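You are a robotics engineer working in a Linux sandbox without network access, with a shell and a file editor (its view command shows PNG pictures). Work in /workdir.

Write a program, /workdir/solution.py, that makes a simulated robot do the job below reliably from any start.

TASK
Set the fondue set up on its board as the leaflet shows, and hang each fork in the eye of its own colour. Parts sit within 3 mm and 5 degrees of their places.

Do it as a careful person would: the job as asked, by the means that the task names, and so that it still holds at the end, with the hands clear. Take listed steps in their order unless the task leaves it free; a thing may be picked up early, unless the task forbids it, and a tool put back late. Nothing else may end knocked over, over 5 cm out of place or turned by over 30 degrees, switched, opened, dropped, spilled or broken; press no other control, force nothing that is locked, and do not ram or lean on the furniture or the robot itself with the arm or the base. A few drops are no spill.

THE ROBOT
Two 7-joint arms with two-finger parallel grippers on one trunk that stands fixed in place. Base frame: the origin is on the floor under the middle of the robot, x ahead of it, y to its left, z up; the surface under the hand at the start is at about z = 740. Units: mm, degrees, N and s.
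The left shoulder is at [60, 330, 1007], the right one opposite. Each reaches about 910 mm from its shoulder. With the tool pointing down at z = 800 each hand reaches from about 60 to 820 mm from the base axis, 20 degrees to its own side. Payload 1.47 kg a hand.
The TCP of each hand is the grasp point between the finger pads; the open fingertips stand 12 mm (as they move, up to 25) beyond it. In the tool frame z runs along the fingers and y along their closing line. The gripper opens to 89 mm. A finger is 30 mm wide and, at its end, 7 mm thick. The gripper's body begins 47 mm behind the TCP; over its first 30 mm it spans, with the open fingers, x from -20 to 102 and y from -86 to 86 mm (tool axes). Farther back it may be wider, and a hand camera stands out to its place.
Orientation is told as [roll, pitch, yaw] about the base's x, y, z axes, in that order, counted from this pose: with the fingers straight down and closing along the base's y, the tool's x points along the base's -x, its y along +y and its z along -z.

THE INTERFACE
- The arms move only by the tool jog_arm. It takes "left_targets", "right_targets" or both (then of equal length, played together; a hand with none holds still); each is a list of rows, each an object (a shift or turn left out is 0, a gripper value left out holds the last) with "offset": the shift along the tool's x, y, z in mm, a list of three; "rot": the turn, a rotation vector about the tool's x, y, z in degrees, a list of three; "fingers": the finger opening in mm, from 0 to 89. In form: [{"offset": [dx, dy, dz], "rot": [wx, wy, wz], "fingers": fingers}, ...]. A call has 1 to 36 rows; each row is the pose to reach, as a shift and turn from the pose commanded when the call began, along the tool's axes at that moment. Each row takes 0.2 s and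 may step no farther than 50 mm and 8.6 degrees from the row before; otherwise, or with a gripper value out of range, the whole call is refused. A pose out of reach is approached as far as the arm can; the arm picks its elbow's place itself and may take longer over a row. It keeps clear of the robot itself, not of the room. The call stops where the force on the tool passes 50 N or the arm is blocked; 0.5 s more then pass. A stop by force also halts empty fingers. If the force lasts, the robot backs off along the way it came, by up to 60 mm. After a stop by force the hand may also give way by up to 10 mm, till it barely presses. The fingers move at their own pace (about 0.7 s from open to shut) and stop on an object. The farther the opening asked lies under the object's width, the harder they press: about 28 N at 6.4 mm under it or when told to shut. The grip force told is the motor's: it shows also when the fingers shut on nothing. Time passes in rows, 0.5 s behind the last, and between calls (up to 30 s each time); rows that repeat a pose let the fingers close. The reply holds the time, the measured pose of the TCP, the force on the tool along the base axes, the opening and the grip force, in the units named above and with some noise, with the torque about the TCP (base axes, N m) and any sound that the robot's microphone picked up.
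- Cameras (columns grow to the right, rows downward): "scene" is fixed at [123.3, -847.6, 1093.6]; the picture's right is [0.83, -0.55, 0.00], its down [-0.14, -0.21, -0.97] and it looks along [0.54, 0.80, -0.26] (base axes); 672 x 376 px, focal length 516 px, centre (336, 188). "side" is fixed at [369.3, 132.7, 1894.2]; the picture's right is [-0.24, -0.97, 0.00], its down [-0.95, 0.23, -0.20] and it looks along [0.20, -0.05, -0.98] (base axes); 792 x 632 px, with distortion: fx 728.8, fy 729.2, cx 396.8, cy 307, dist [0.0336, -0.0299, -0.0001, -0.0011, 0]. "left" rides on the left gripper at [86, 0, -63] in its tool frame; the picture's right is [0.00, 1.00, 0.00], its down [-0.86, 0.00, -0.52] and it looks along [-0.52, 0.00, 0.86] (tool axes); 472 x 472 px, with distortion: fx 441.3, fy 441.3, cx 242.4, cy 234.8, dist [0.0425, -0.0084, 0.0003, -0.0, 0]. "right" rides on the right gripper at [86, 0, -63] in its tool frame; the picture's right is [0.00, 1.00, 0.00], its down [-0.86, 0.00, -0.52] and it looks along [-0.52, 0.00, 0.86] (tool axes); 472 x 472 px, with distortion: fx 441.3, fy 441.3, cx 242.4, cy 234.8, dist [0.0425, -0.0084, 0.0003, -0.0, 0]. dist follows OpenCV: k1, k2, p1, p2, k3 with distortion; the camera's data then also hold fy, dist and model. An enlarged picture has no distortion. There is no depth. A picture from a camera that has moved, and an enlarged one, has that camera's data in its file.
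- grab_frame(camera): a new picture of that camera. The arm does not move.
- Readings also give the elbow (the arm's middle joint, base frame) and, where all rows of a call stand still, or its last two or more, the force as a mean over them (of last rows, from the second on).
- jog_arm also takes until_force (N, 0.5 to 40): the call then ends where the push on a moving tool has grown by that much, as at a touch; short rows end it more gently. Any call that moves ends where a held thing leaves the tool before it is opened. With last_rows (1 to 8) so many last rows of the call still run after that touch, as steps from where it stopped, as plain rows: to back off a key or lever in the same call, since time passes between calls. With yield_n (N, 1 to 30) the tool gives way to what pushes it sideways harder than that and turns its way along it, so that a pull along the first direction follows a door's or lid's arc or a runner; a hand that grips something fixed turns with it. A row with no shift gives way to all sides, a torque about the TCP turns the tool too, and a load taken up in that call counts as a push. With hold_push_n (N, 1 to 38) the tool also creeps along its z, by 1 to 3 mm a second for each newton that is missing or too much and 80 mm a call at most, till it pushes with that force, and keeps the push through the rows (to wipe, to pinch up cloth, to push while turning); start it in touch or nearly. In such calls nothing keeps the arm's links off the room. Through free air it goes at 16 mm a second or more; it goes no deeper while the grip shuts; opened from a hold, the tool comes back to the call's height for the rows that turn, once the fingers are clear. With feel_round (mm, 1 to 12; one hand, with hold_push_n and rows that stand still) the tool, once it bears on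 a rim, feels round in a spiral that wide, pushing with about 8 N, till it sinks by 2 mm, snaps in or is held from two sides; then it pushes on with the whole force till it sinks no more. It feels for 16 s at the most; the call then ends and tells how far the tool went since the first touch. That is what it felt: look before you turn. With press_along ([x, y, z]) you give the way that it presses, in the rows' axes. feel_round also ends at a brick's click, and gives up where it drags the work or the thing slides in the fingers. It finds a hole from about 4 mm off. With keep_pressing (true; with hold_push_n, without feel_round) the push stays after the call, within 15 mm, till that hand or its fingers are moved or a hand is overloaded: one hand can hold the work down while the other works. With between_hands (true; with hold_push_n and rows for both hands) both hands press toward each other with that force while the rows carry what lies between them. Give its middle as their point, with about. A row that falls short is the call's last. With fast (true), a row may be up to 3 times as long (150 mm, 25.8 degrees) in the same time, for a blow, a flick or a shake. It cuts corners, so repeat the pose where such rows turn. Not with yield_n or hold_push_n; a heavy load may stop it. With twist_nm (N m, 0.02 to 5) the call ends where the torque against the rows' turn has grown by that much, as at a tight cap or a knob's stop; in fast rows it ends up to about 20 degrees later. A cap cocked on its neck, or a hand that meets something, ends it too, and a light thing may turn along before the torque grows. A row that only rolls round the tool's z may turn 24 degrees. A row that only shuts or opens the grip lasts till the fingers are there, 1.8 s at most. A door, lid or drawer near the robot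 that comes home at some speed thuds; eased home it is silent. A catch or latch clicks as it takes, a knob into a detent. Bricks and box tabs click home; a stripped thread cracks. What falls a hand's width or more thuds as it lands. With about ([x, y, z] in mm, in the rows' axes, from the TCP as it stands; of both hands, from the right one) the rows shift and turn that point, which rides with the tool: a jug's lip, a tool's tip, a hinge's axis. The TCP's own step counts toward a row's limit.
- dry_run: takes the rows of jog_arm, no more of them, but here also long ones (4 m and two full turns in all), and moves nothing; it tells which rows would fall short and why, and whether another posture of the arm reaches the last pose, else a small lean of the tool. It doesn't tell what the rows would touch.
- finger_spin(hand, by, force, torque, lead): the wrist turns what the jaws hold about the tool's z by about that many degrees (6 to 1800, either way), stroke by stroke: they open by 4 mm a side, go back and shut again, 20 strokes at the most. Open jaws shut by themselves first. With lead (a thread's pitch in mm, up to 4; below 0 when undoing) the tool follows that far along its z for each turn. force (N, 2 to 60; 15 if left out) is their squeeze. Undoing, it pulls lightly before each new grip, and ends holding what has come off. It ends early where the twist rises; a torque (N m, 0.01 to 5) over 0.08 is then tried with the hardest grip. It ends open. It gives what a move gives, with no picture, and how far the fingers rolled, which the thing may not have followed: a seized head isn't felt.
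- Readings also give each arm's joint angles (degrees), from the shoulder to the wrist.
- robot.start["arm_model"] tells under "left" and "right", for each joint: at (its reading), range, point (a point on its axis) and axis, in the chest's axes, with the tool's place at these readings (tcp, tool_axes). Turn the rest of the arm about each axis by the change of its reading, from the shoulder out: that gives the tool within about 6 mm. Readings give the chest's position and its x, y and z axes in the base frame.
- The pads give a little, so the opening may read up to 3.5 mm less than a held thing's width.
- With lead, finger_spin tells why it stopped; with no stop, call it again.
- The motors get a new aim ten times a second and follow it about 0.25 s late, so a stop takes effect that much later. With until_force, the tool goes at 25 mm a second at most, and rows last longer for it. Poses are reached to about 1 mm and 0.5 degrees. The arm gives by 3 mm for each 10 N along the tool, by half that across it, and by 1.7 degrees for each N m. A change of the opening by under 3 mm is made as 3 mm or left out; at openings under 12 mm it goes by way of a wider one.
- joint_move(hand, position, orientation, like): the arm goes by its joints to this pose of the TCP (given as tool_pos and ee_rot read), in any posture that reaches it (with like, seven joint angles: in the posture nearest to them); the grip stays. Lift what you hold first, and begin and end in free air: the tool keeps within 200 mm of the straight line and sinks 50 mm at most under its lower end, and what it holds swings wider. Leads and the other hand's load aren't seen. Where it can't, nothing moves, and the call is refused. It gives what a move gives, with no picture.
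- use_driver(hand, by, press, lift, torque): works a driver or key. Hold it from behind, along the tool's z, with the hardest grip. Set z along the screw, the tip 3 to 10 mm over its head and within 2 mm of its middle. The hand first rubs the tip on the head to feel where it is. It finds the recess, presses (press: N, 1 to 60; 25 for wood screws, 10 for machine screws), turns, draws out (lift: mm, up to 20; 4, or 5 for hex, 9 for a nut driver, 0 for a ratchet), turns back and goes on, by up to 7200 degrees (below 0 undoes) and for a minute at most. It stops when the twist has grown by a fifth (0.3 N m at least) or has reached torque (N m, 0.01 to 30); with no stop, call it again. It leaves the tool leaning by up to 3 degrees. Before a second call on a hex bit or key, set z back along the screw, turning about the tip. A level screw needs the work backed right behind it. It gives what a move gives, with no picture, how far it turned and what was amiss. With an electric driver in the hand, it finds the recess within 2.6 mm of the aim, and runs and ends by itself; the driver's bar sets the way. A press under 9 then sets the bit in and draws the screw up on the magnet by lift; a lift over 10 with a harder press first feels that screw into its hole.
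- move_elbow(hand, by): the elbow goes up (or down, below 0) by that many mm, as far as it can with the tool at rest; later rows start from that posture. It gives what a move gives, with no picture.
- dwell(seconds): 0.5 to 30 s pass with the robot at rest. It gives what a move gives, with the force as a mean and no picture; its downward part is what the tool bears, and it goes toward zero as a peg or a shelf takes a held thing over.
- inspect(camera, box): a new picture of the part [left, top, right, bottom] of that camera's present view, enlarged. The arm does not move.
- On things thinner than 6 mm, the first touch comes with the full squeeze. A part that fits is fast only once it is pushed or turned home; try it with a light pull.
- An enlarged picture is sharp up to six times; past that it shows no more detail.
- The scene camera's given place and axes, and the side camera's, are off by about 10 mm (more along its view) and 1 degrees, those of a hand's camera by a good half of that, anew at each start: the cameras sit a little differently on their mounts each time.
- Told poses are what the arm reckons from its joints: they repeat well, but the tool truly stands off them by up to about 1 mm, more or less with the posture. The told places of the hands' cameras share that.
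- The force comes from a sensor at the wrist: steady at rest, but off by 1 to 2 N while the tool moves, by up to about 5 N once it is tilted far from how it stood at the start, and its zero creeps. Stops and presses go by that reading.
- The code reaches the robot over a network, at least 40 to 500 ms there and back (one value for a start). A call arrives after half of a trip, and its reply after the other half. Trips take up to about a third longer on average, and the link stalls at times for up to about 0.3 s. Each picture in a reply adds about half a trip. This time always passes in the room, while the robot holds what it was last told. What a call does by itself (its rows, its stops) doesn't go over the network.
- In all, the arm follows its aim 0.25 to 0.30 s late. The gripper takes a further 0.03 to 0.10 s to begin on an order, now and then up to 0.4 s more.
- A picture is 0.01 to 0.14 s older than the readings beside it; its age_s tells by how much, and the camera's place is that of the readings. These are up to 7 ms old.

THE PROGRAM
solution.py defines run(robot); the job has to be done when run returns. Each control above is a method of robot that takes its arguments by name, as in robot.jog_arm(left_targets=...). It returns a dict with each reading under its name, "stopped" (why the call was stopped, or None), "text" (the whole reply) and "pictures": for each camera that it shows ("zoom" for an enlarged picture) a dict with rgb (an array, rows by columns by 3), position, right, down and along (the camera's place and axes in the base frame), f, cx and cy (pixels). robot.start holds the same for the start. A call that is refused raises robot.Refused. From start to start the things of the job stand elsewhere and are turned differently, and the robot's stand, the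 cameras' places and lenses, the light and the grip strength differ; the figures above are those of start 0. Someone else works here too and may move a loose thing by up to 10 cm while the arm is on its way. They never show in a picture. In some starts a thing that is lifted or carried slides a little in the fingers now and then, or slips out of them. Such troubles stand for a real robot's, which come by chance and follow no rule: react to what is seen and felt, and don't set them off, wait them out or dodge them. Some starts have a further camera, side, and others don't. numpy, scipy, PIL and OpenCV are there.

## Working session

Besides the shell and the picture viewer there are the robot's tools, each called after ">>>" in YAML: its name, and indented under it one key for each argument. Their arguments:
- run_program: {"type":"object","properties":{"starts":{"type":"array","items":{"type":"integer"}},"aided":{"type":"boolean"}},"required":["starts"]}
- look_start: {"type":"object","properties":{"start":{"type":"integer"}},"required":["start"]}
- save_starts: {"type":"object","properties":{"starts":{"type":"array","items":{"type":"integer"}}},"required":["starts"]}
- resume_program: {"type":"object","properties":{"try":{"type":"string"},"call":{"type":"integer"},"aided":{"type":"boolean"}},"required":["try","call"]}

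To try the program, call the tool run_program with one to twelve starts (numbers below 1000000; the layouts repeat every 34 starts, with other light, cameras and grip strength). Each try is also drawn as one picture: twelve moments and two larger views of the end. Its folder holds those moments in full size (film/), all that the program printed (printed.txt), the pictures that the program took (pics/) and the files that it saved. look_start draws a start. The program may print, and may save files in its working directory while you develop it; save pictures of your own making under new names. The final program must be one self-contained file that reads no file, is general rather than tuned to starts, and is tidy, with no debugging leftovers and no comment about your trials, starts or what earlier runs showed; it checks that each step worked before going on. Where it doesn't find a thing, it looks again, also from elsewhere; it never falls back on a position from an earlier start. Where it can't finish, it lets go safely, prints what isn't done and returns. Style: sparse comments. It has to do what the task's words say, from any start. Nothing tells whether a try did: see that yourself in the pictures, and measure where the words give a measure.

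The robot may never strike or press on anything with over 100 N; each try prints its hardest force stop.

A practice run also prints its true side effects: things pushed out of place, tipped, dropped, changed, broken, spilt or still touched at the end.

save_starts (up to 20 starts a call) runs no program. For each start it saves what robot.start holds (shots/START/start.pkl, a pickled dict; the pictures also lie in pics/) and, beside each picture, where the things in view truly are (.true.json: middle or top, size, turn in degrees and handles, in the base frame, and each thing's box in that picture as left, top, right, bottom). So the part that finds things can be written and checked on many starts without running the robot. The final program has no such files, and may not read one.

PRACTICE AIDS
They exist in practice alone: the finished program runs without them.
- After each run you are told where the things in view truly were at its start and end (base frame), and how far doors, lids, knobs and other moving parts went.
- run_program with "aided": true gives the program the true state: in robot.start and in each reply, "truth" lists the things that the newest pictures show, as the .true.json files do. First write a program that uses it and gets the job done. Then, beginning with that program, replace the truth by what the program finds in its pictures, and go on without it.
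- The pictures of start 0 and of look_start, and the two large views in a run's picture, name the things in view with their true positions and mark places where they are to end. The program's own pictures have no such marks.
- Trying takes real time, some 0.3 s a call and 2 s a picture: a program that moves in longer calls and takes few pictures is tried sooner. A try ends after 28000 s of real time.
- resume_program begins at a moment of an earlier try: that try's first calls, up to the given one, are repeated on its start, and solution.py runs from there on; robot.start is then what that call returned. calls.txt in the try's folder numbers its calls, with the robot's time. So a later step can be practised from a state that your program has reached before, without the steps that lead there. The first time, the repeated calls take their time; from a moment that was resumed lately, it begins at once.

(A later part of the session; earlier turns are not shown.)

View /workdir/runs/058_start815/film.png

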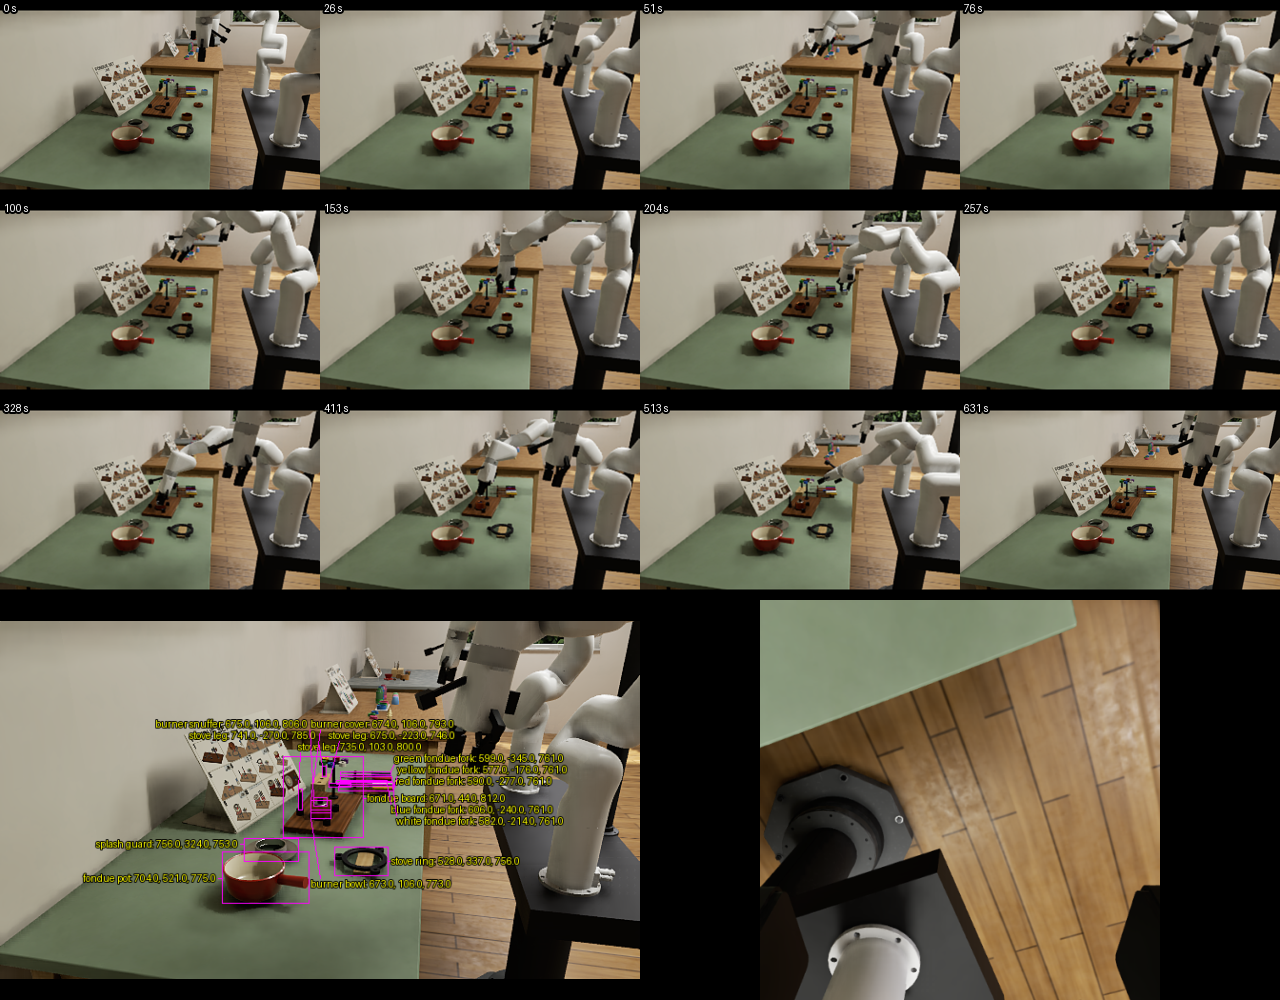

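```bash
cd /workdir; sed -n 290,583p src/f_job.py
```

```text
                    tried.append(middle)
                    here = [guess for guess in guesses if length(kind.middle(guess[0]) - middle) <= 30]
                    with suppress(OutOfReach):
                        yield self.examine(thing, here, [view])

    def guesses(self, thing, view, near=None):
        """(pose, looks) of what may be the thing in this picture, the likeliest first."""
        sightings = [(seen.quality + 0.1 * self.borne(thing, seen.pose), seen.pose, looks)
                     for rest, looks in self.rests(thing) for seen in search(view, looks, rest, 2, self.taken(), near)
                     if seen.edges > 0.37 and self.possible(thing, seen.pose)]
        return [guess for merit, *guess in sorted(sightings, key=lambda entry: -entry[0]) if merit > 0.64]

    def examine(self, thing, guesses, earlier=()):
        """Looks from two sides at guesses (pose, looks) for one spot; gives a finding if the thing may be there."""
        pose, looks = guesses[0]
        kind, board = thing.kind, self.board
        target, distance = kind.middle(pose), 230 + 0.5 * kind.sweep
        first = self.view_of(target, distance, None, -45, 58)
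        views = [*earlier, first, self.view_of(target, distance, [first.hand], 45, 58)]
        if offset(views[-1].camera, first.camera) < 50:  # that hand does not get round it
            with suppress(OutOfReach):
                views[-1] = self.view_of(target, distance, [first.hand.other], 45 * first.hand.side, 58)
        if offset(pose, board @ thing.place) < 40:
            board = self.measure_board(views[-1], [(looks, pose)])
            others = [(looks, pose)] + self.placed(board)
            board = at_height(refine(views[-2:], BOARD, board, (3, 3, 3, 0, 0, 0.5), frame(target), others), TABLE)
        others, bare = [(self.scene(), board)], kind.shape.bare
        free = locate(views, looks, pose, kind.centre, 35 if earlier else 6, others)
        if earlier and not kind.rod:
            guesses = guesses + [guess for view in views[1:] for guess in self.guesses(thing, view, target)[:2]]
        roughs = [free] + [guess[0] for guess in guesses]
        fits = [(1 if self.borne(thing, fit) else 0.85, fit, own)
                for fit, own in self.at_rest(views, thing, roughs, others)]
        if self.borne(thing, free) and not any(alike(fit[1], free, kind.centre, 6, 2.5) for fit in fits):
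            fits.append((0.8 if kind.rod else 0.9, free, replace(looks.bare, contrast=1)))
        fits = [(weight * sum(view.evidence(bare, fit, others) for view in views),
                 agreement(views, own if own.contrast < 1 else own.bare, fit, others), own)
                for weight, fit, own in fits if self.possible(thing, fit)]
        fits = [fit for fit in fits if fit[1].edges > 0.8 * kind.sure and fit[1].quality > 0.6]
        if not fits:
            return None
        _, seen, looks = max(fits, key=lambda fit: fit[0])
        return Finding(replace(seen, pose=self.oriented(views, kind, kind.unrolled(seen.pose))), looks, board, views)

    def at_rest(self, views, thing, roughs, others):
        """(pose, looks) for each usual way of lying that looks like one of the rough poses."""
        kind, place, tried = thing.kind, self.board @ thing.place, []
        for rough, (rest, looks) in itertools.product(roughs, self.rests(thing)):
            centre, height = (rough @ shift(z=kind.centre))[None, :3, 3], (rest @ shift(z=kind.centre))[2, 3]
            at = views[0].ground(views[0].project(centre), height)[0]
            pose = standing(*at[:2], 0, yaw_of(kind.unrolled(rough))) @ rest
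            sunk = offset(pose, place) < 10 and 1 < place[2, 3] - pose[2, 3] < 10
            known = any(own is looks and max(apart(other, pose)) < 2 for other, own in tried)
            if alike(pose, rough, kind.centre, 25, 12) and not sunk and not known:
                tried.append((pose, looks))
                pose = track(views[-1], looks, pose, level(looks, 4, 2), level(looks, 2, 2), others=others).pose
                yield refine(views, looks, pose, level(looks, 2, 2), frame(kind.middle(pose)), others), looks

    def borne(self, thing, pose):
        """Whether the thing could rest so: not in the table, and not in the air."""
        kind = thing.kind
        axis, girth = kind.axis(pose, 12), (2 if kind.hangs else kind.radius) * np.sin(np.radians(lean_of(pose)))
        heights = axis[:, 2] - girth - TABLE
        propped = room_gaps(axis, kind.radius, self.obstacles(but=thing)).min() < 8
        return heights.min() > -4 - girth / 2 and (propped or (heights.max() < 12 if kind.rod else heights.min() < 5))

    def possible(self, thing, pose):
        """Whether the pose is over the table, and not that of another thing, a fixture or a picture on the leaflet."""
        kind, (board, tree, leaflet, *others) = thing.kind, self.fixtures()
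        middle, axis = kind.middle(pose), kind.axis(pose, 12)
        steep_fork = kind.hangs and abs(lean_of(pose) - 90) > 30  # the leaflet's margin looks like one
        others += grown([leaflet], 20 * steep_fork)
        loose = [other for other in self.things if other is not thing and other.sits is None and other.pose is not None]
        others += [prism for other in loose for prism in other.kind.prisms(other.pose)]
        if (middle[0] < self.brink - 25 or room_gaps(axis + (0, 0, 5), 0, [board]).min() <= 0
                or room_gaps(middle[None], min(9, kind.radius - 6), others)[0] <= 0
                or (not kind.rod and room_gaps(middle[None] * (1, 1, 0), 5, [tree])[0] <= 0)):
            return False
        twins = [self.pose_of(other) for other in self.things if other.kind is kind and other is not thing]
        return all(twin is None or length(kind.middle(twin) - middle) > (10 if lies(pose) else 24) for twin in twins)

    def confirm(self, view, thing, span):
        """Measures a loose thing anew."""
        looks, others = thing.looks, [(self.scene(), self.board)]
        seen = track(view, looks, thing.pose, level(looks, span, span / 2), level(looks, 3, 2), others=others)
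        needed = min(0.4, 1.32 - seen.paint) if seen.paint > 0.5 else 1 if thing.kind.hangs else 0.7
        if seen.edges < needed or self.oriented([view], thing.kind, seen.pose, 0.15) is not seen.pose:
            raise Setback("it is not as it was")
        thing.pose = seen.pose

    def verify(self, view, thing, pose):
        """Whether one picture leaves no doubt that the thing sits in its place, near this pose."""
        looks = thing.kind.shape.bare
        board = self.weighed(self.measure_board(view, [(looks, pose)]), thing.kind)
        others = [(self.scene(), board)]
        seen = track(view, looks, pose, level(looks, 3, 4), level(looks, 2, 2), others=others)
        free = track(view, looks, seen.pose, (8, 8, 6, 0, 0, 0), (4, 4, 4, 5, 5, 3), others=others)
        return seen.edges > max(0.5, free.edges - 0.06) and seen.paint > 0.45 and thing.settle(seen.pose, board)


def alike(a, b, centre, distance, angle):
    """Whether two poses have nearly the same axis, and the same point at this height on it."""
    relative = inverse(a @ shift(z=centre)) @ b @ shift(z=centre)
    return length(relative[:3, 3]) < distance and lean_of(relative) < angle


def swung(view, kind, pose, merit):
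    """The best fit of a held rod that has swung between the pads; the pose has its upper end about right."""
    end = frame(kind.axis(pose, 2)[1], view.tool[:3, :3])
    poses = swings(end, pose, np.outer(np.arange(-18, 18, 0.5), (0, 0, 0, 0, 1, 0)))
    return refine([view], kind.shape, max(poses, key=merit), (3, 1, 3, 0.4, 2, 0.4), end)


def trails(view, kind, held):
    """Whether a thing that is held by its rim has tipped so far that it touches down."""
    pads = view.tool @ shift(z=12) @ turn("y", np.degrees(np.arctan2(held[0, 2], held[2, 2])))
    pose = track(view, kind.shape.bare, view.tool @ held, (0, 0, 0, 44, 12, 6), (3, 3, 3, 3, 3, 3), pads, lever=50).pose
    return lean_of(pose) > 14 and pose[2, 3] - kind.depth(pose) < TABLE + 18


def likeness(a, b):
    """From 1 for two poses of the tool that put the fingers in the same places, down to 0."""
    tips = (apply(a, [(0, 0, 22)]) - apply(b, [(0, 0, 22)]))[0] * (1, 1, 4)
    return ramp(length(tips) + 40 * length(np.cross(a[:3, 1], b[:3, 1])) + 15 * length(a[:3, 2] - b[:3, 2]), 40, 0)


def carry_way(start, goal, radius, obstacles, hazard):
    """Points for the underside of a load. They keep it low and over bare table, where a fall does little harm."""
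    t, aside = np.linspace(0, 1, 9)[:, None], unit(np.cross(goal - start, (0, 0, 1)))
    ways = np.array([start + (goal - start) * t + aside * 3 * t * (1 - t) * (a + (b - a) * t)
                     for a, b in itertools.product(range(-300, 301, 60), repeat=2)]) * (1, 1, 0)
    steps, levels = np.diff(ways, axis=1), TABLE + np.arange(45, 330, 10)
    ground = ways[:, :-1, None] + steps[:, :, None] * np.linspace(0, 1, 4)[:, None]
    points = ground[..., None, :] + np.outer(levels, (0, 0, 1))
    clear = (room_gaps(points, 22, grown(obstacles, radius)) > 0) & (room_gaps(points + (0, 0, 150), 95, obstacles) > 0)
    heights = levels[(~clear[..., :-1]).sum(-1).max(-1)]
    risks = 60 * (room_gaps(ground, radius, obstacles) < 10) + hazard(ground)
    best = (length(steps) * (heights - TABLE + 30 + risks.mean(-1))).sum(1).argmin()
    ways[best, :, 2] = np.maximum(np.r_[start[2], heights[best]], np.r_[heights[best], goal[2]])
    return ways[best]


class Job(Room):
    """Puts the things in their places."""

    def pick_keys(self, thing, grip):
        tool = thing.pose @ grip.pose
        return [thing.kind.viewpoint(thing.pose, tool), tool @ shift(z=-LOOK_BACK), tool]

    def leave_keys(self, thing, goal, tool):
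        return [tool, tool @ shift(z=-45), thing.kind.viewpoint(goal, tool)]

    def usable(self, thing, grips):
        """(cost, hand, grip) for the grips that keep the fingers off the table; what has failed costs more."""
        def dread(hand, tool):
            return sum(5 * (other is hand) + 20 * likeness(tool, failed) for other, failed in thing.misses)

        return [(grip.cost + 3 * (hand in self.parked) + dread(hand, thing.pose @ grip.pose), hand, grip)
                for hand in self.hands for grip in grips if grip.clears(thing.pose)]

    def liftable(self, thing, grips):
        options = [(cost, hand, None, [*self.pick_keys(thing, grip), shift(z=50) @ thing.pose @ grip.pose])
                   for cost, hand, grip in self.usable(thing, grips)]
        return choose(options, [2, 3, 2], grips[0].opening, self.obstacles(but=thing)) is not None

    def hazard(self, ground):
        """How hard it would be to get back a thing that fell at these points."""
        racked = [prism for thing in self.things if thing.kind.hangs and thing.pose is not None
                  for prism in thing.holder + thing.kind.prisms(thing.pose)]
        far = np.min([length(ground[..., :2] - hand.shoulder[:2]) for hand in self.hands], 0)
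        from_tree = length(ground[..., :2] - self.board[:2, 3])
        return (200 * ramp(ground[..., 0], self.brink + 150, self.brink + 40) + 100 * ramp(far, 620, 780)
                + 100 * ramp(room_gaps(ground, 0, racked), 45, 20) + 300 * ramp(from_tree, 80, 55))

    def plan_direct(self, thing):
        if not lies(thing.pose):
            return self.plan_carry(thing, self.board @ thing.place, thing.kind.period, thing.kind.grips)
        return self.plan_lift(thing) if thing.kind.rod else None

    def plan_carry(self, thing, goal, period, grips):
        """One of the grips, and a way to the goal; this may be turned about the vertical by whole periods."""
        kind, start, obstacles, options = thing.kind, thing.pose, self.obstacles(but=thing), []
        attitudes = between(start, turn("z", yaw_of(start) - yaw_of(goal)) @ goal, np.minimum(np.arange(9) / 4, 1))
        hang, sweep = max(map(kind.depth, attitudes)), max(kind.sweep, lies(start) * np.abs(kind.extent).max())
        ends = start[:3, 3] + (0, 0, 50 - hang), goal[:3, 3] + (0, 0, min(kind.engage, 25) + 35 - hang)
        points = carry_way(*ends, sweep, obstacles, self.hazard)

        @cache
        def way(spin, lift):
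            return np.array([frame(point + (0, 0, hang + lift), (turn("z", spin * i / 8) @ attitude)[:3, :3])
                             for i, (point, attitude) in enumerate(zip(points, attitudes))])

        for cost, hand, grip in self.usable(thing, grips):
            tool, natural = start @ grip.pose, hand.bearing(goal) - hand.bearing(start)
            swing = abs(wrap(yaw_of(tool) + 180 - hand.bearing(tool)))
            if (swing > 100 and lean_of(tool) < 165 and lean_of(start) < 5) or not grip.clears(goal):
                continue
            first, pick = wrap(yaw_of(goal) - yaw_of(start), period) if period else natural, self.pick_keys(thing, grip)
            for spin in [first + n * (period or 30) for n in range(-2, 3) if abs(first + n * period) < 280]:
                end = at_height(way(spin, 0)[-1], goal[2, 3])
                leave, bother = self.leave_keys(thing, end, end @ grip.pose), 0.04 * swing + 0.03 * abs(spin - natural)
                options += [(cost + bother + 0.3 * lift, hand, (grip, way(spin, lift), end),
                             [*pick, *way(spin, lift) @ grip.pose, *leave]) for lift in (0, 80)]
        return choose(options, [2, 3, 2] + [2] * 8 + [2, 2, 2], grips[0].opening, obstacles)

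    def plan_lift(self, thing):
        """A grip on a lying rod, for a hand that can also stand it in its place."""
        grips, options = thing.kind.rod.end_grips, []
        for (cost, hand, grip), outwards in itertools.product(self.usable(thing, grips), (0, -70, 90)):
            raised = shift(*spot(hand.bearing(thing.pose), outwards), 170) @ thing.pose
            way = [shift(z=50) @ thing.pose, raised]
            keys = self.pick_keys(thing, grip) + [pose @ grip.pose for pose in way]
            risk = max(0, self.brink + 90 - raised[0, 3]) / 5 + abs(outwards) / 40
            options.append((cost + risk, hand, (grip, way, None), keys))
        while options:
            plan = choose(options, [2, 3, 2, 4], grips[0].opening, self.obstacles(but=thing))
            if plan is None or self.plan_stand(plan.hand, thing, plan.choice[0]):
                return plan
            options = [option for option in options if option[1] is not plan.hand]
        return None

    def plan_stand(self, hand, thing, grip):
        """A side from which to bring the thing, upright, over its place."""
        place, obstacles, options = self.board @ thing.place, self.obstacles(but=thing), []
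        for swing in range(-105, 106, 15):
            goal = standing(*place[:3, 3], hand.bearing(place) + swing + 180)
            above = shift(z=thing.kind.engage + 10) @ goal
            before = above @ shift(120, 0, 30)
            tips = segment(*[apply(pose, [(0, 0, thing.kind.extent[0])])[0] for pose in (before, above)], 20)
            if room_gaps(tips, 0, obstacles).min() > 8:
                keys = [before @ grip.pose, above @ grip.pose] + self.leave_keys(thing, goal, goal @ grip.pose)
                options.append((0.1 * abs(swing), hand, None, keys))
        return choose(options, [3, 5, 2, 2], grip.opening, obstacles)

    def free_spots(self, thing, lean, near):
        """Some poses on the table, with this lean, that are clear of everything; the handiest come first."""
        kind, obstacles, spots, chosen = thing.kind, self.obstacles(but=thing), [], []
        for x, y in itertools.product(range(400, 700, 30), range(-540, 541, 30)):
            goal = shift(x, y, TABLE + kind.depth(turn("y", lean))) @ turn("y", -lean)
            free = room_gaps(kind.axis(goal, 8) * (1, 1, 0), kind.sweep, obstacles).min()
            if free > 22 and x > self.brink + 100:
                spots.append((np.hypot(x - 530, abs(y) - 330) + 0.3 * offset(goal, near) - 9 * min(free, 40), goal))
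        for _, goal in sorted(spots, key=lambda entry: entry[0]):
            if all(offset(goal, other) > 80 for other in chosen):
                chosen.append(goal)
        return chosen

    def plan_stopover(self, thing):
        """A way to a spot from which the thing can go on. A tipped part is righted as far as a hand can turn it."""
        kind, start, lean = thing.kind, thing.pose, lean_of(thing.pose)
        families, stages = [kind.grips], [(0, 0, 0)]
        if kind.rod and (kind.hangs or lean > 8):
            families = kind.lying_grips
            stages = [(90, 360, roll) for roll in ((0, 45, -45, 90, -90) if lean < 70 else (0,))]
        elif lies(start):
            families = kind.lying_grips
            stages = [(to, 90, 0) for to in (0, 20, 40, 90) if 45 < lean - to < 112] + [(lean, 360, 0)]
        # On its slat the ring can be gripped aslant, which reaches farther.
        slats = [shift(x, y, TABLE + 12) for x, y, *_ in thing.holder if kind.shape is RING]
        for to, period, roll in stages:
            thing.pose = start @ turn("z", roll)
            handy = [grips for grips in families if self.liftable(thing, grips)]
            for goal in [slat for slat in slats if offset(slat, start) > 20] + self.free_spots(thing, to, start):
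                plans = [self.plan_carry(thing, goal, period, grips) for grips in handy]
                plan = max(filter(None, plans), key=lambda plan: plan.score, default=None)
                if plan and ((to and not kind.rod) or self.plan_direct(replace(thing, pose=plan.choice[2], misses=[]))):
                    return plan
        thing.pose = start
        return None

    def plan_rescue(self, thing):
        """Any way of getting a lying thing out of a corner and onto open table."""
        kind, pose = thing.kind, thing.pose
        handy = (grips for grips in [*kind.lying_grips, *kind.rough_grips(pose)] if self.liftable(thing, grips))
        goals = self.free_spots(thing, lean_of(pose), pose)
        return next(filter(None, (self.plan_carry(thing, goal, 0, grips) for grips in handy for goal in goals)), None)

    def pick(self, plan, thing):
        """Takes the thing; gives its pose in the tool's frame."""
        hand, grip, planned = plan.hand, plan.choice[0], thing.pose
        self.go(plan)
        hand.width = grip.width
        hand.fingers(grip.opening)
        for step, span in enumerate((12, 5)):
            hand.move(self.pick_keys(thing, grip)[step])
            self.confirm(hand.look(), thing, span)
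        if offset(thing.pose, planned) > 9:
            raise Setback("it has been moved")
        tool = thing.pose @ grip.pose
        hand.move(tool @ shift(z=-42))
        if hand.feel(tool, 5, 4) and apart(hand.pose, tool)[0] > 6:
            raise Setback(f"the fingers met something {apart(hand.pose, tool)[0]:.0f} mm short of it")
        hand.fingers(0)
        if grip.rough:
```

```bash
cd /workdir; cat src/e_things.py; cat src/d_shapes.py
```

```text
# ---------------------------------------------------------------- grips and things

LYING = turn("y", -90)


@dataclass(eq=False)
class Grip:
    cost: float
    pose: np.ndarray  # of the tool, in the thing's frame
    width: float  # between the pads
    opening: float  # that clears the thing
    rough: bool = False  # the thing turns as it likes between the closing pads, so the width is a guess

    def clears(self, pose):
        """Whether the fingers are above the table when the thing has this pose."""
        tips = [(x, 0, fingertip(self.width)) for x in (15, -15)]
        return apply(pose @ self.pose, tips)[:, 2].min() > TABLE + 0.6


def pinch(bearing, tilt, low, top, width):
    """The tool's pose across a part's z axis; the pads bear on it between the heights low and top."""
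    angle = np.radians(tilt)
    back = np.clip(0.4 * (top - low) / np.tan(max(angle, 0.01)), 7, 15 * np.cos(angle))
    return turn("z", bearing) @ shift(-back, 0, low) @ pointing(0, tilt) @ shift(15, 0, -fingertip(width))


def round_grips(low, top, width, opening, tilts):
    return [Grip(0.35 * tilt, pinch(bearing, tilt, low, top, width), width, opening)
            for bearing in range(-180, 180, 15) for tilt in tilts]


def knob_grips():
    """Grips on the snuffer. The flat ones reach farthest; their lower corners go past the short knob."""
    flat = [Grip(0.35 * tilt, turn("z", bearing) @ shift(8) @ pinch(0, tilt, 12, 23, 15.5), 15.5, 32)
            for bearing in range(-180, 180, 15) for tilt in (54, 60, 65)]
    return round_grips(12, 23, 15.5, 32, (0, 12, 24, 36, 46)) + flat


def ring_grips():
    depths = [(0, -9, 0), (4, -9, 12), (9, -9, 24), (8, 0.8, 0)]
    return [Grip(cost, turn("z", lug + angle) @ shift(46.2) @ pinch(bearing, tilt, low, 7, 15), 14.5, 27)
            for lug in (90, 210, 330) for angle in (45, 60, 75) for bearing in (90, -90) for cost, low, tilt in depths]


def pot_grips():
    """Grips on the rim. They cost more where the camera looks away from the pot, and on the side of the fork tree."""
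    rim = shift(63.5, 0, 68) @ turn("y", 10)
    return [Grip(0.45 * abs(tilt - 12) + 0.03 * abs(angle) + 8 * (angle * bearing > 7200) + 7 * (angle < -30),
                 turn("z", 180 + angle) @ rim @ pinch(bearing, tilt, -24 - tilt / 5, 0, 6), 7.5, 26)
            for angle in range(-135, 136, 15) for bearing in (90, -90) for tilt in (0, 15, 30)]


def end_grips(height, width, opening, depths, tilts):
    """Grips on a rod that lies with its x axis up; the camera looks along it, past its upper end."""
    return [Grip(abs(tilt - tilts[0]) + 2 * (depths[0] - depth),
                 shift(-depth, 0, height) @ pointing(180, tilt) @ shift(-15, 0, -fingertip(width)), width, opening)
            for tilt in tilts for depth in depths]


def cross_grips(heights, width, opening, depths):
    """Grips from above on a lying rod."""
    return [Grip(0.3 * tilt + 3 * i + 2 * (depths[0] - depth),
                 shift(z=height) @ inverse(LYING) @ pinch(bearing, tilt, -depth, 6, width), width, opening)
            for i, height in enumerate(heights) for depth in depths for bearing in (0, 180) for tilt in (0, 15, 30, 45)]


def lengthwise_grips():
    """Grips on the two ends of a lying leg, for when it has rolled against something or out of easy reach."""
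    rises = [(tilt, back, back * np.tan(np.radians(tilt))) for tilt in (0, 8, 14, 20, 28, 38, 50, 58)
             for back in range(0, 28, 3) if back < 30 * np.cos(np.radians(tilt)) - 1]
    return [Grip(6 + 0.1 * tilt + 0.6 * rise ** 2 + 0.3 * abs(back - 15) * (tilt < 10) + 8 * (back == 0),
                 shift(z=40) @ inverse(LYING) @ turn("z", side) @ shift(-back, 0, -5) @ pointing(0, tilt)
                 @ shift(15, 0, -fingertip(80)), 80, 89)
            for side in (90, -90) for tilt, back, rise in rises if rise < 6.2]


def waist_grips(height, width):
    """Grips on a round part that lies over; they close on its level diameter, about which it is then righted."""
    return [Grip(0.4 * abs(aside) + 1.5 * (8 - depth),
                 shift(z=height) @ pointing(bearing, tilt) @ shift(aside, 0, depth - fingertip(width)),
                 width, width + 16)
            for bearing in (0, 180) for tilt in range(-180, 180, 10) for depth in (8, 4) for aside in (0, 9, -9)]


def rests(shape, height=0.0, pose=np.eye(4)):
    """(pose at x = y = 0, looks) on the table and on the board."""
    raised = replace(shape, paint=[("ground" if colour == "table" else colour, patch) for colour, patch in shape.paint])
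    return [(shift(z=TABLE + height) @ pose, shape), (shift(z=TABLE + BOARD_TOP + height) @ pose, raised)]


def tipped_rests(shape, colours, radius, centre, heights):
    """The rests of a round part that lies over, from its centre's height at each lean. Its sides mirror the table."""
    found = []
    for lean, height in heights.items():
        pose = turn("y", -lean) @ shift(z=-centre)
        inner, outer = (apply(inverse(pose), discs(0, r, count=12)) for r in (0.5 * radius, 1.3 * radius + 8))
        paint = [(colour, inner) for colour in colours] + [("table", outer)]
        found += rests(replace(shape, paint=paint, reach=radius * (lean < 180), contrast=0.62), height, pose)
    return found


@dataclass
class Rod:
    """What more there is to a long thing, which is stood up in the hand if it lies."""

    tail: Shape  # tells one end from the other
    end_grips: list


@dataclass(eq=False)
class Kind:
    shape: Shape
    radius: float
    extent: tuple  # along its z axis
    centre: float  # the height on its axis about which it is sought
    engage: float  # how deep it goes into its place
    grips: list  # while it stands
    rests: list  # the ways in which it may lie; the first is how it is laid out
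    lying_grips: list = ()  # families of grips in which it can be moved while it lies over
    weight: float = 0.5
    period: float = 0.0  # the turn that brings it into the same place again; 0 if any will do
    sure: float = 0.67  # edges that agree as well as this are its own
    rod: Rod = None

    @property
    def hangs(self):
        return self.extent[0] < 0

    @property
    def sweep(self):
        return 126 if self.shape is POT else self.radius

    def depth(self, pose):
        """How far it reaches below its origin."""
        return self.radius * np.sin(np.radians(lean_of(pose))) - min(np.multiply(self.extent, pose[2, 2]))

    def unrolled(self, pose):
        """The pose in the turn about its own axis that the grips reckon with, if that turn does not show."""
        if self.period or lean_of(pose) < 8:
            return pose
        return unrolled(pose) if lean_of(pose) < 172 else pose @ turn("z", yaw_of(pose))

    def middle(self, pose):
        return apply(pose, [(30 * (self.shape is POT), 0, self.centre)])[0]

    def viewpoint(self, pose, tool):
        view = viewpoint(self.middle(pose), tool, 200 + self.sweep * 0.8)
        return at_height(view, max(view[2, 3], TABLE + 170, tool[2, 3] + 60))

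    def axis(self, pose, count):
        return apply(pose, np.outer(np.linspace(*self.extent, count), (0, 0, 1)))

    def rough_grips(self, pose):
        """Families of grips that take a lying thing askew."""
        def family(points, bearings, width, opening):
            floor, yaw = pose[2, 3] - self.depth(pose), yaw_of(pose)
            return [Grip(0.3 * tilt, inverse(pose) @ standing(x, y, floor, yaw) @ pinch(bearing, tilt, 1.5, 12, width),
                         width, opening, True)
                    for x, y, _ in points for bearing in bearings for tilt in (0, 12, 24, 36, 48, 58)]

        if not self.rod:
            span = np.hypot(2 * self.radius, self.extent[1])
            return [family([self.middle(pose)], range(-180, 180, 15), 0.7 * span, min(span + 12, 89))]
        points = apply(pose, [(0, 0, self.centre + along) for along in (-24, -8, 8, 24)])
        return [family(points, (skew, -skew, 180 + skew, 180 - skew), 12, 22 + 0.8 * skew) for skew in (0, 15, 30, 45)]

    def balls(self, pose):
        return np.c_[self.axis(pose, 7), np.full(7, self.radius + 8)]

    def prisms(self, pose, lower=0.0):
        a, b = self.axis(pose, 2)
        top = max(a[2], b[2]) + self.radius * np.sin(np.radians(lean_of(pose))) - lower
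        prisms = [rod(a, b, self.radius, top)]
        if self.shape is POT:
            prisms.append(rod(*apply(pose, [(75, 0, 58), (115, 0, 58)]), 12, top + lower))
        return prisms


@dataclass(eq=False)
class Thing:
    name: str
    kind: Kind
    place: np.ndarray  # in the board's frame
    pose: np.ndarray = None  # while it is loose and in sight
    looks: Shape = None  # as it lies there
    sits: np.ndarray = None  # in the board's frame, once it is in place
    holder: list = field(default_factory=list)
    misses: list = field(default_factory=list)  # (hand, pose of its grip) of the tries that came to nothing
    blanks: list = field(default_factory=list)  # poses at which it was seen, and then could not be taken
    placings: int = 0

    def fits(self, pose, board):
        distance, angle = apart(turned_like(board @ self.place, pose, self.kind.period), pose)
        return distance < 2.6 and angle < (2.5 if self.placings < 3 else 4)

    def settle(self, pose, board):
        """Records that it sits in its place, if this pose is near enough to that."""
        if self.fits(pose, board):
            self.sits = inverse(board) @ pose
        return self.sits is not None


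def fondue_set(board):
    """The things in the leaflet's order; of like things, the far ones come first."""
    def far_first(at):
        return -apply(board, [(*at, 0)])[0, :2] @ (1, 0.5)

    def stove(z, yaw=0):
        return standing(STOVE_X, 0, z, yaw)

    def fork(shape):
        ends = end_grips(29.5, 12.5, 22, (10.8, 8, 5.3, 4), (60, 64, 56, 68, 52))
        grips = [replace(grip, pose=turn("z", yaw) @ grip.pose) for yaw in range(0, 360, 15) for grip in ends[::4]]
        shaft = [replace(grip, cost=grip.cost + 15) for grip in cross_grips((-60, -85, -110), 3.6, 14, (5.3, 4))]
        return Kind(shape, 6.5, (-150, 35), 0, 115, grips, rests(shape, RACK, LYING)[:1] + rests(shape, 6.5, LYING),
                    [cross_grips((-15, -28, 5, 22), 12.5, 22, (8, 5.3, 4)), shaft], sure=0.6, rod=Rod(SHAFT, ends))

    wood, steel = ["not table", "wood"], ["not ground"]
    bowl = Kind(BOWL, 29, (0, 26), 18, 6, round_grips(9, 25, 57.5, 74, (0, 12, 24, 36)),
                rests(BOWL) + tipped_rests(BOWL, wood, 29, 18, {90: 29, 180: 8}), [waist_grips(13, 57.5)])
    tin = Kind(TIN, 23.5, (0, 32), 22, 23, round_grips(24.5, 31.5, 46.5, 62, (0, 10, 20, 30)),
               rests(TIN) + tipped_rests(TIN, steel, 23.5, 22, {90: 23.5, 180: 10}), [waist_grips(16, 46.5)])
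    cover = Kind(COVER, 29, (0, 14), 10, 10, round_grips(2.5, 13, 57.5, 74, (0, 12, 24, 33)),
                 rests(COVER) + tipped_rests(COVER, wood, 29, 10, {90: 29, 180: 4}), [waist_grips(5.5, 57.5)])
    snuffer = Kind(SNUFFER, 19, (0, 24), 11, 6, knob_grips(),
                   rests(SNUFFER) + tipped_rests(SNUFFER, steel, 19, 11, {129: 13.1, 180: 13}),
                   [waist_grips(7.5, 37.5)])
    leg = Kind(LEG, 6, (0, 80), 35, 18, round_grips(46, 70, 11.5, 28, (12, 24, 36, 48, 57)),
               rests(LEG_IN_BLOCK, 5)[:1] + rests(LEG_LYING, 6, LYING @ shift(z=-35)) + rests(LEG),
               [cross_grips((35, 20, 55), 11.5, 28, (4.8, 3.5)), lengthwise_grips()],
               sure=0.48, rod=Rod(PIN, end_grips(62, 11.5, 28, (4.8, 3.5), (52, 48, 56, 60, 44))))
    ring = Kind(RING, 74, (0, 8), 6, 10, ring_grips(), rests(RING, 12)[:1] + rests(RING), weight=1, period=120)
    pot = Kind(POT, 66, (0, 69), 48, 10, pot_grips(), rests(POT), weight=4.5, period=360)
    guard = Kind(GUARD, 68, (0, 26), 18, 10, round_grips(13.5, 25, 78.5, 89, (0, 10, 20, 30)), rests(GUARD), weight=1)
    forks = {colour: fork(fork_shape(colour)) for colour in EYES}
    return [Thing("burner bowl", bowl, stove(20)), Thing("fuel tin", tin, stove(24)),
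            Thing("burner cover", cover, stove(46)), Thing("snuffer", snuffer, stove(54)),
            *[Thing(f"leg {i + 1}", leg, shift(*at, 20)) for i, at in enumerate(sorted(SOCKETS, key=far_first))],
            Thing("stove ring", ring, stove(90)), Thing("pot", pot, stove(90, -90)),
            Thing("splash guard", guard, stove(149)),
            *[Thing(f"{colour} fork", forks[colour], shift(*EYES[colour], EYE_TOP + 35))
              for colour in sorted(EYES, key=lambda colour: far_first(EYES[colour]))]]

# ---------------------------------------------------------------- the set

def spot(angle, radius, x=0.0):
    return x + radius * np.cos(np.radians(angle)), radius * np.sin(np.radians(angle))


def discs(z, *radii, count=8, at=(0, 0)):
    return np.vstack([circle(radius, z, count, *at) for radius in radii])


def upright(radius, low, high):
    return radius, (0, 0, low), (0, 0, high)


def polygon(corners):
    return list(zip(corners, np.roll(corners, 1, 0)))


FINGERTIPS = Shape(lines=[np.multiply(line, (1, side, 1)) for side in (1, -1) for line in (
    [(-10, 44.5, 9.9), (12.5, 44.5, 9.9)], [(12.6, 48, 12.4), (12.6, 52.5, 12.4)],
    [(-12.6, 44.5, 7.9), (-13.5, 44.5, -2.1)])])

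# The board's frame lies on the table under the fork tree; x points away from the stove, y to the back.
STOVE_X = -162.0
BOARD_TOP = 20.0
SOCKETS = [spot(angle, 62, STOVE_X) for angle in (90, 210, 330)]
EYES = {colour: spot(60 * i, 36) for i, colour in enumerate(("red", "yellow", "green", "blue", "white", "purple"))}
EYE_TOP = 145.0
LUGS = [spot(angle, 62) for angle in (90, 210, 330)]
RACK = 21.0  # the height of the forks' axes as they are laid out

BOARD = Shape(
    rims=[(34.3, 25, STOVE_X, 0), (30, 26, STOVE_X, 0)]
    + [(radius, 38, *at) for at in SOCKETS for radius in (11, 7.3)]
    + [(radius, EYE_TOP, *at) for at in EYES.values() for radius in (11.1, 5.2)],
    lines=polygon([(55, 85, 19), (55, -85, 19), (-255, -85, 19), (-255, 85, 19)]),
    tubes=[(0, 11, 20, 38, *at) for at in SOCKETS] + [(0, 11, 131, EYE_TOP, *at) for at in EYES.values()]
    + [(0, 26, 133, 143), (0, 6, 20, 133)],
    paint=[("dark", discs(EYE_TOP, 6, count=5))]
    + [(colour, discs(EYE_TOP, 8, count=5, at=at)) for colour, at in EYES.items()],
    reach=60)
BOARD_EDGES = replace(BOARD, paint=[])
EYE_RIMS = Backdrop(np.vstack([circle(11.1, EYE_TOP, 48, *at) for at in EYES.values()]))
BOWL = Shape(
    rims=[(29, 26), (26, 26), (29, 1)], tubes=[(25, 29, 0, 26), (0, 29, 0, 3)], walls=[upright(29, 1, 25)],
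    paint=[("not table", discs(24, 6, 24)), ("wood", discs(24, 8, 20)), ("table", discs(8, 38, count=12))])
TIN = Shape(
    rims=[(23.5, 32), (20.4, 32), (23.5, 1)], tubes=[(0, 23.5, 0, 32)], walls=[upright(23.5, 1, 31)],
    paint=[("not table", discs(31, 6, 18)), ("blue", discs(28, 4, 12)), ("table", discs(10, 34, count=12))])
COVER = Shape(
    rims=[(28, 14), (13.7, 14), (29, 0.2)], tubes=[(13, 28.6, 0, 14)], walls=[upright(29, 1, 13)],
    paint=[("not table", discs(14, 17, 26)), ("wood", discs(14, 16.5, 26)), ("not wood", discs(7, 4)),
           ("table", discs(5, 37, count=12))])
SNUFFER = Shape(
    rims=[(18.2, 9), (18.9, 6), (6.1, 24), (7.9, 22), (12, 1.4)], walls=[upright(7.9, 10, 22), upright(12, 1.5, 5.5)],
    tubes=[(0, 18.7, 5.8, 8.8), (0, 7.8, 8, 22.3), (0, 11.9, 1.3, 6.5)],
    paint=[("dark", discs(20, 2, 6)), ("not table", discs(8, 14)), ("table", discs(3, 27, count=12))])
LEG = Shape(
    rims=[(2.5, 80), (4, 78.3), (4, 70), (5.8, 70), (5.9, 1.2)], tubes=[(0, 5.8, 0, 70), (0, 3.9, 70, 78.3)],
    walls=[upright(5.9, 3, 69), upright(4, 71, 78)], paint=[("dark", np.vstack([discs(z, 4.7) for z in (15, 40, 66)]))])
LEG_LYING = replace(LEG, reach=60, paint=[
    ("dark", segment((0, 0, 30), (0, 0, 40), 3)), ("dark", segment((0, 0, 0), (0, 0, 68), 8)),
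    ("not dark", np.vstack([segment((0, y, -10), (0, y, 80), 5) for y in (14, -14)] + [(0, 0, -9), (0, 0, 86)]))])
PIN = Shape(rims=[(2.5, 80)], walls=[upright(4, 71, 78)])
LEG_IN_BLOCK = Shape(
    rims=[(4, 78.3), (5.8, 70), (6.1, 20)], tubes=LEG.tubes, walls=[upright(5.9, 22, 69)],
    paint=[("dark", discs(45, 3)), ("dark", discs(27, 3)), ("not dark", discs(80, 1, count=4)),
           ("not dark", discs(45, 13, count=12)), ("pale", discs(21, 15, count=12))])
RING = Shape(
    rims=[(54, 8), (54, 0), (43.9, 8), (42, 6), (42, 0)]
    + [(radius, z, *at) for at in LUGS for radius in (11.5, 4.9) for z in (0, 8)],
    tubes=[(44, 53.8, 0, 8.4), (42.2, 53.8, -0.4, 6.2)] + [(5.1, 11.3, -0.4, 8.4, *at) for at in LUGS],
    paint=[("dark", discs(8, 48, count=16)), ("dark", np.vstack([discs(8, 8, count=5, at=at) for at in LUGS])),
           ("not dark", discs(6, 30, 64, count=12))],
    reach=62, period=120, contrast=0.9)
SLAT_TOP = np.vstack([segment((-60, y, 12), (60, y, 12), 12) for y in (13, -13)])
SLAT = Shape(  # the ring is laid out on it
    lines=polygon([(60, 19, 12), (60, -19, 12), (-60, -19, 12), (-60, 19, 12)]),
    paint=[("pale", SLAT_TOP), ("not table", SLAT_TOP), ("not pale", SLAT_TOP * (1.25, 2, 1)),
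           ("not pale", np.array([(x, y, 12) for x in (66, -66) for y in (10, 0, -10)]))],
    reach=60)
HANDLE = np.linspace((10.25, 70, 0, 50.2), (11.55, 124, 0, 56.8), 10)  # (radius, x, y, z) along the pot's handle
POT = Shape(
    rims=[(66.1, 66), (61.7, 65.5), (59.6, 19.5)],
    tubes=[(0, 59.3, 21, 65.5), (61.9, 65, 62, 66)] + [(0, r - 1.5, z - 6, z + 8, x, 0) for r, x, _, z in HANDLE[:-1]],
    walls=[((a[0] + b[0]) / 2, a[1:], b[1:]) for a, b in zip(HANDLE[::3], HANDLE[3::3])],
    paint=[("not table", np.vstack([discs(66, 45), discs(66, 64, count=24)])), ("table", discs(40, 88, count=12)),
           ("red", np.vstack([HANDLE[1:-1, 1:] + (0, y, 4) for y in (4, -4)]))],
    reach=100)
POT_BODY = replace(POT, walls=[], paint=POT.paint[:1])
GUARD = Shape(
    rims=[(68.1, 11.2), (39.5, 26), (36, 26)], tubes=[(36.3, 39.3, 10, 26), (36.3, 67.8, 10, 12)],
    paint=[("not table", discs(12, 46, 62)), ("table", discs(2, 78, count=12)), ("not wood", discs(12, 54))])


def octagon(width, z):
    return circle(width / 2 / np.cos(np.pi / 8), z, 8)


# A fork's frame lies in the middle of its handle; z points to the handle's end, the tines stand apart along y.
FORK_END = Shape(lines=polygon(octagon(10.25, 35)) + polygon(octagon(13.1, 33)))
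FORK_BODY = Shape(
    lines=polygon(octagon(13.1, -33)) + list(zip(octagon(13.1, 33), octagon(13.1, -33)))
    + [((0, side * 3.3, -129), (0, side * 3, -150)) for side in (1, -1)],
    tubes=[(0, 6.6, -33.3, 33.3), (0, 5.2, -35, 35), (0, 7.4, 32.4, 34)], walls=[upright(1.8, -124, -35)])


def fork_shape(colour):
    return Shape(
        lines=FORK_END.lines + FORK_BODY.lines, tubes=FORK_BODY.tubes[:2], walls=FORK_BODY.walls,
        paint=[(colour, segment((0, 0, -7), (0, 0, 7), 3)), (colour, segment((0, 0, -34), (0, 0, 34), 6)),
               (f"not {colour}", np.vstack([segment((0, y, -36), (0, y, 36), 4) for y in (14, -14)]))],
        reach=70)


# The rack under one fork, as (ends, radius, height): its plate, the bar under the handle, the comb.
RACK_PARTS = [([(0, 0, 10), (0, 0, -90)], 22, 6), ([(0, 8, 1), (0, -8, 1)], 16, 14.5),
              ([(0, 16, -93), (0, -16, -93)], 6, 23)]
SHAFT = Shape(walls=[upright(1.8, -110, -37)])
LEAFLET_LEAN = np.tan(np.radians(30))
LEAFLET = Shape(paint=[
    ("table", segment((-14, -200, 0), (-14, 200, 0), 16)),
    ("paper", segment((5, -205, 7), (5, 205, 7), 16)),
    ("paper", np.vstack([segment((0, y, 0), (100 * LEAFLET_LEAN, y, 100), 5) for y in (204, -204)])),
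    ("table", np.vstack([segment((-10, y, 0), (30, y, 0), 4) for y in (235, -235)]))])
```

```bash
cd /workdir; python - <<'E'
from PIL import Image, ImageDraw
r='runs/058_start815/pics/'
N=['255_right','257_right','263_right','268_right','270_right','285_left','289_left','295_left','315_right']
N=['268_right','270_right','285_left','289_left','295_left','299_left','315_right','321_right','324_right']
M=Image.new('RGB',(1416,1416))
for i,n in enumerate(N):
    im=Image.open(r+n+'.png').convert('RGB'); ImageDraw.Draw(im).text((4,4),n,fill='red'); M.paste(im,(472*(i%3),472*(i//3)))
M.save('dev/m.png')
E
sed -n 196,214p runs/058_start815/calls.txt | tr '\n' ';'
```

```text
196 442.3 s jog_arm;197 447.9 s jog_arm;198 449.7 s jog_arm;199 450.2 s grab_frame;200 452.5 s jog_arm;201 452.9 s grab_frame;202 455.1 s jog_arm;203 460.5 s jog_arm;204 461.9 s jog_arm;205 464.1 s jog_arm;206 464.5 s grab_frame;207 468.8 s joint_move;208 470.9 s joint_move;209 473.1 s jog_arm;210 474.7 s jog_arm;211 475.1 s grab_frame;212 476.9 s jog_arm;213 477.3 s grab_frame;214 479.1 s jog_arm;
```

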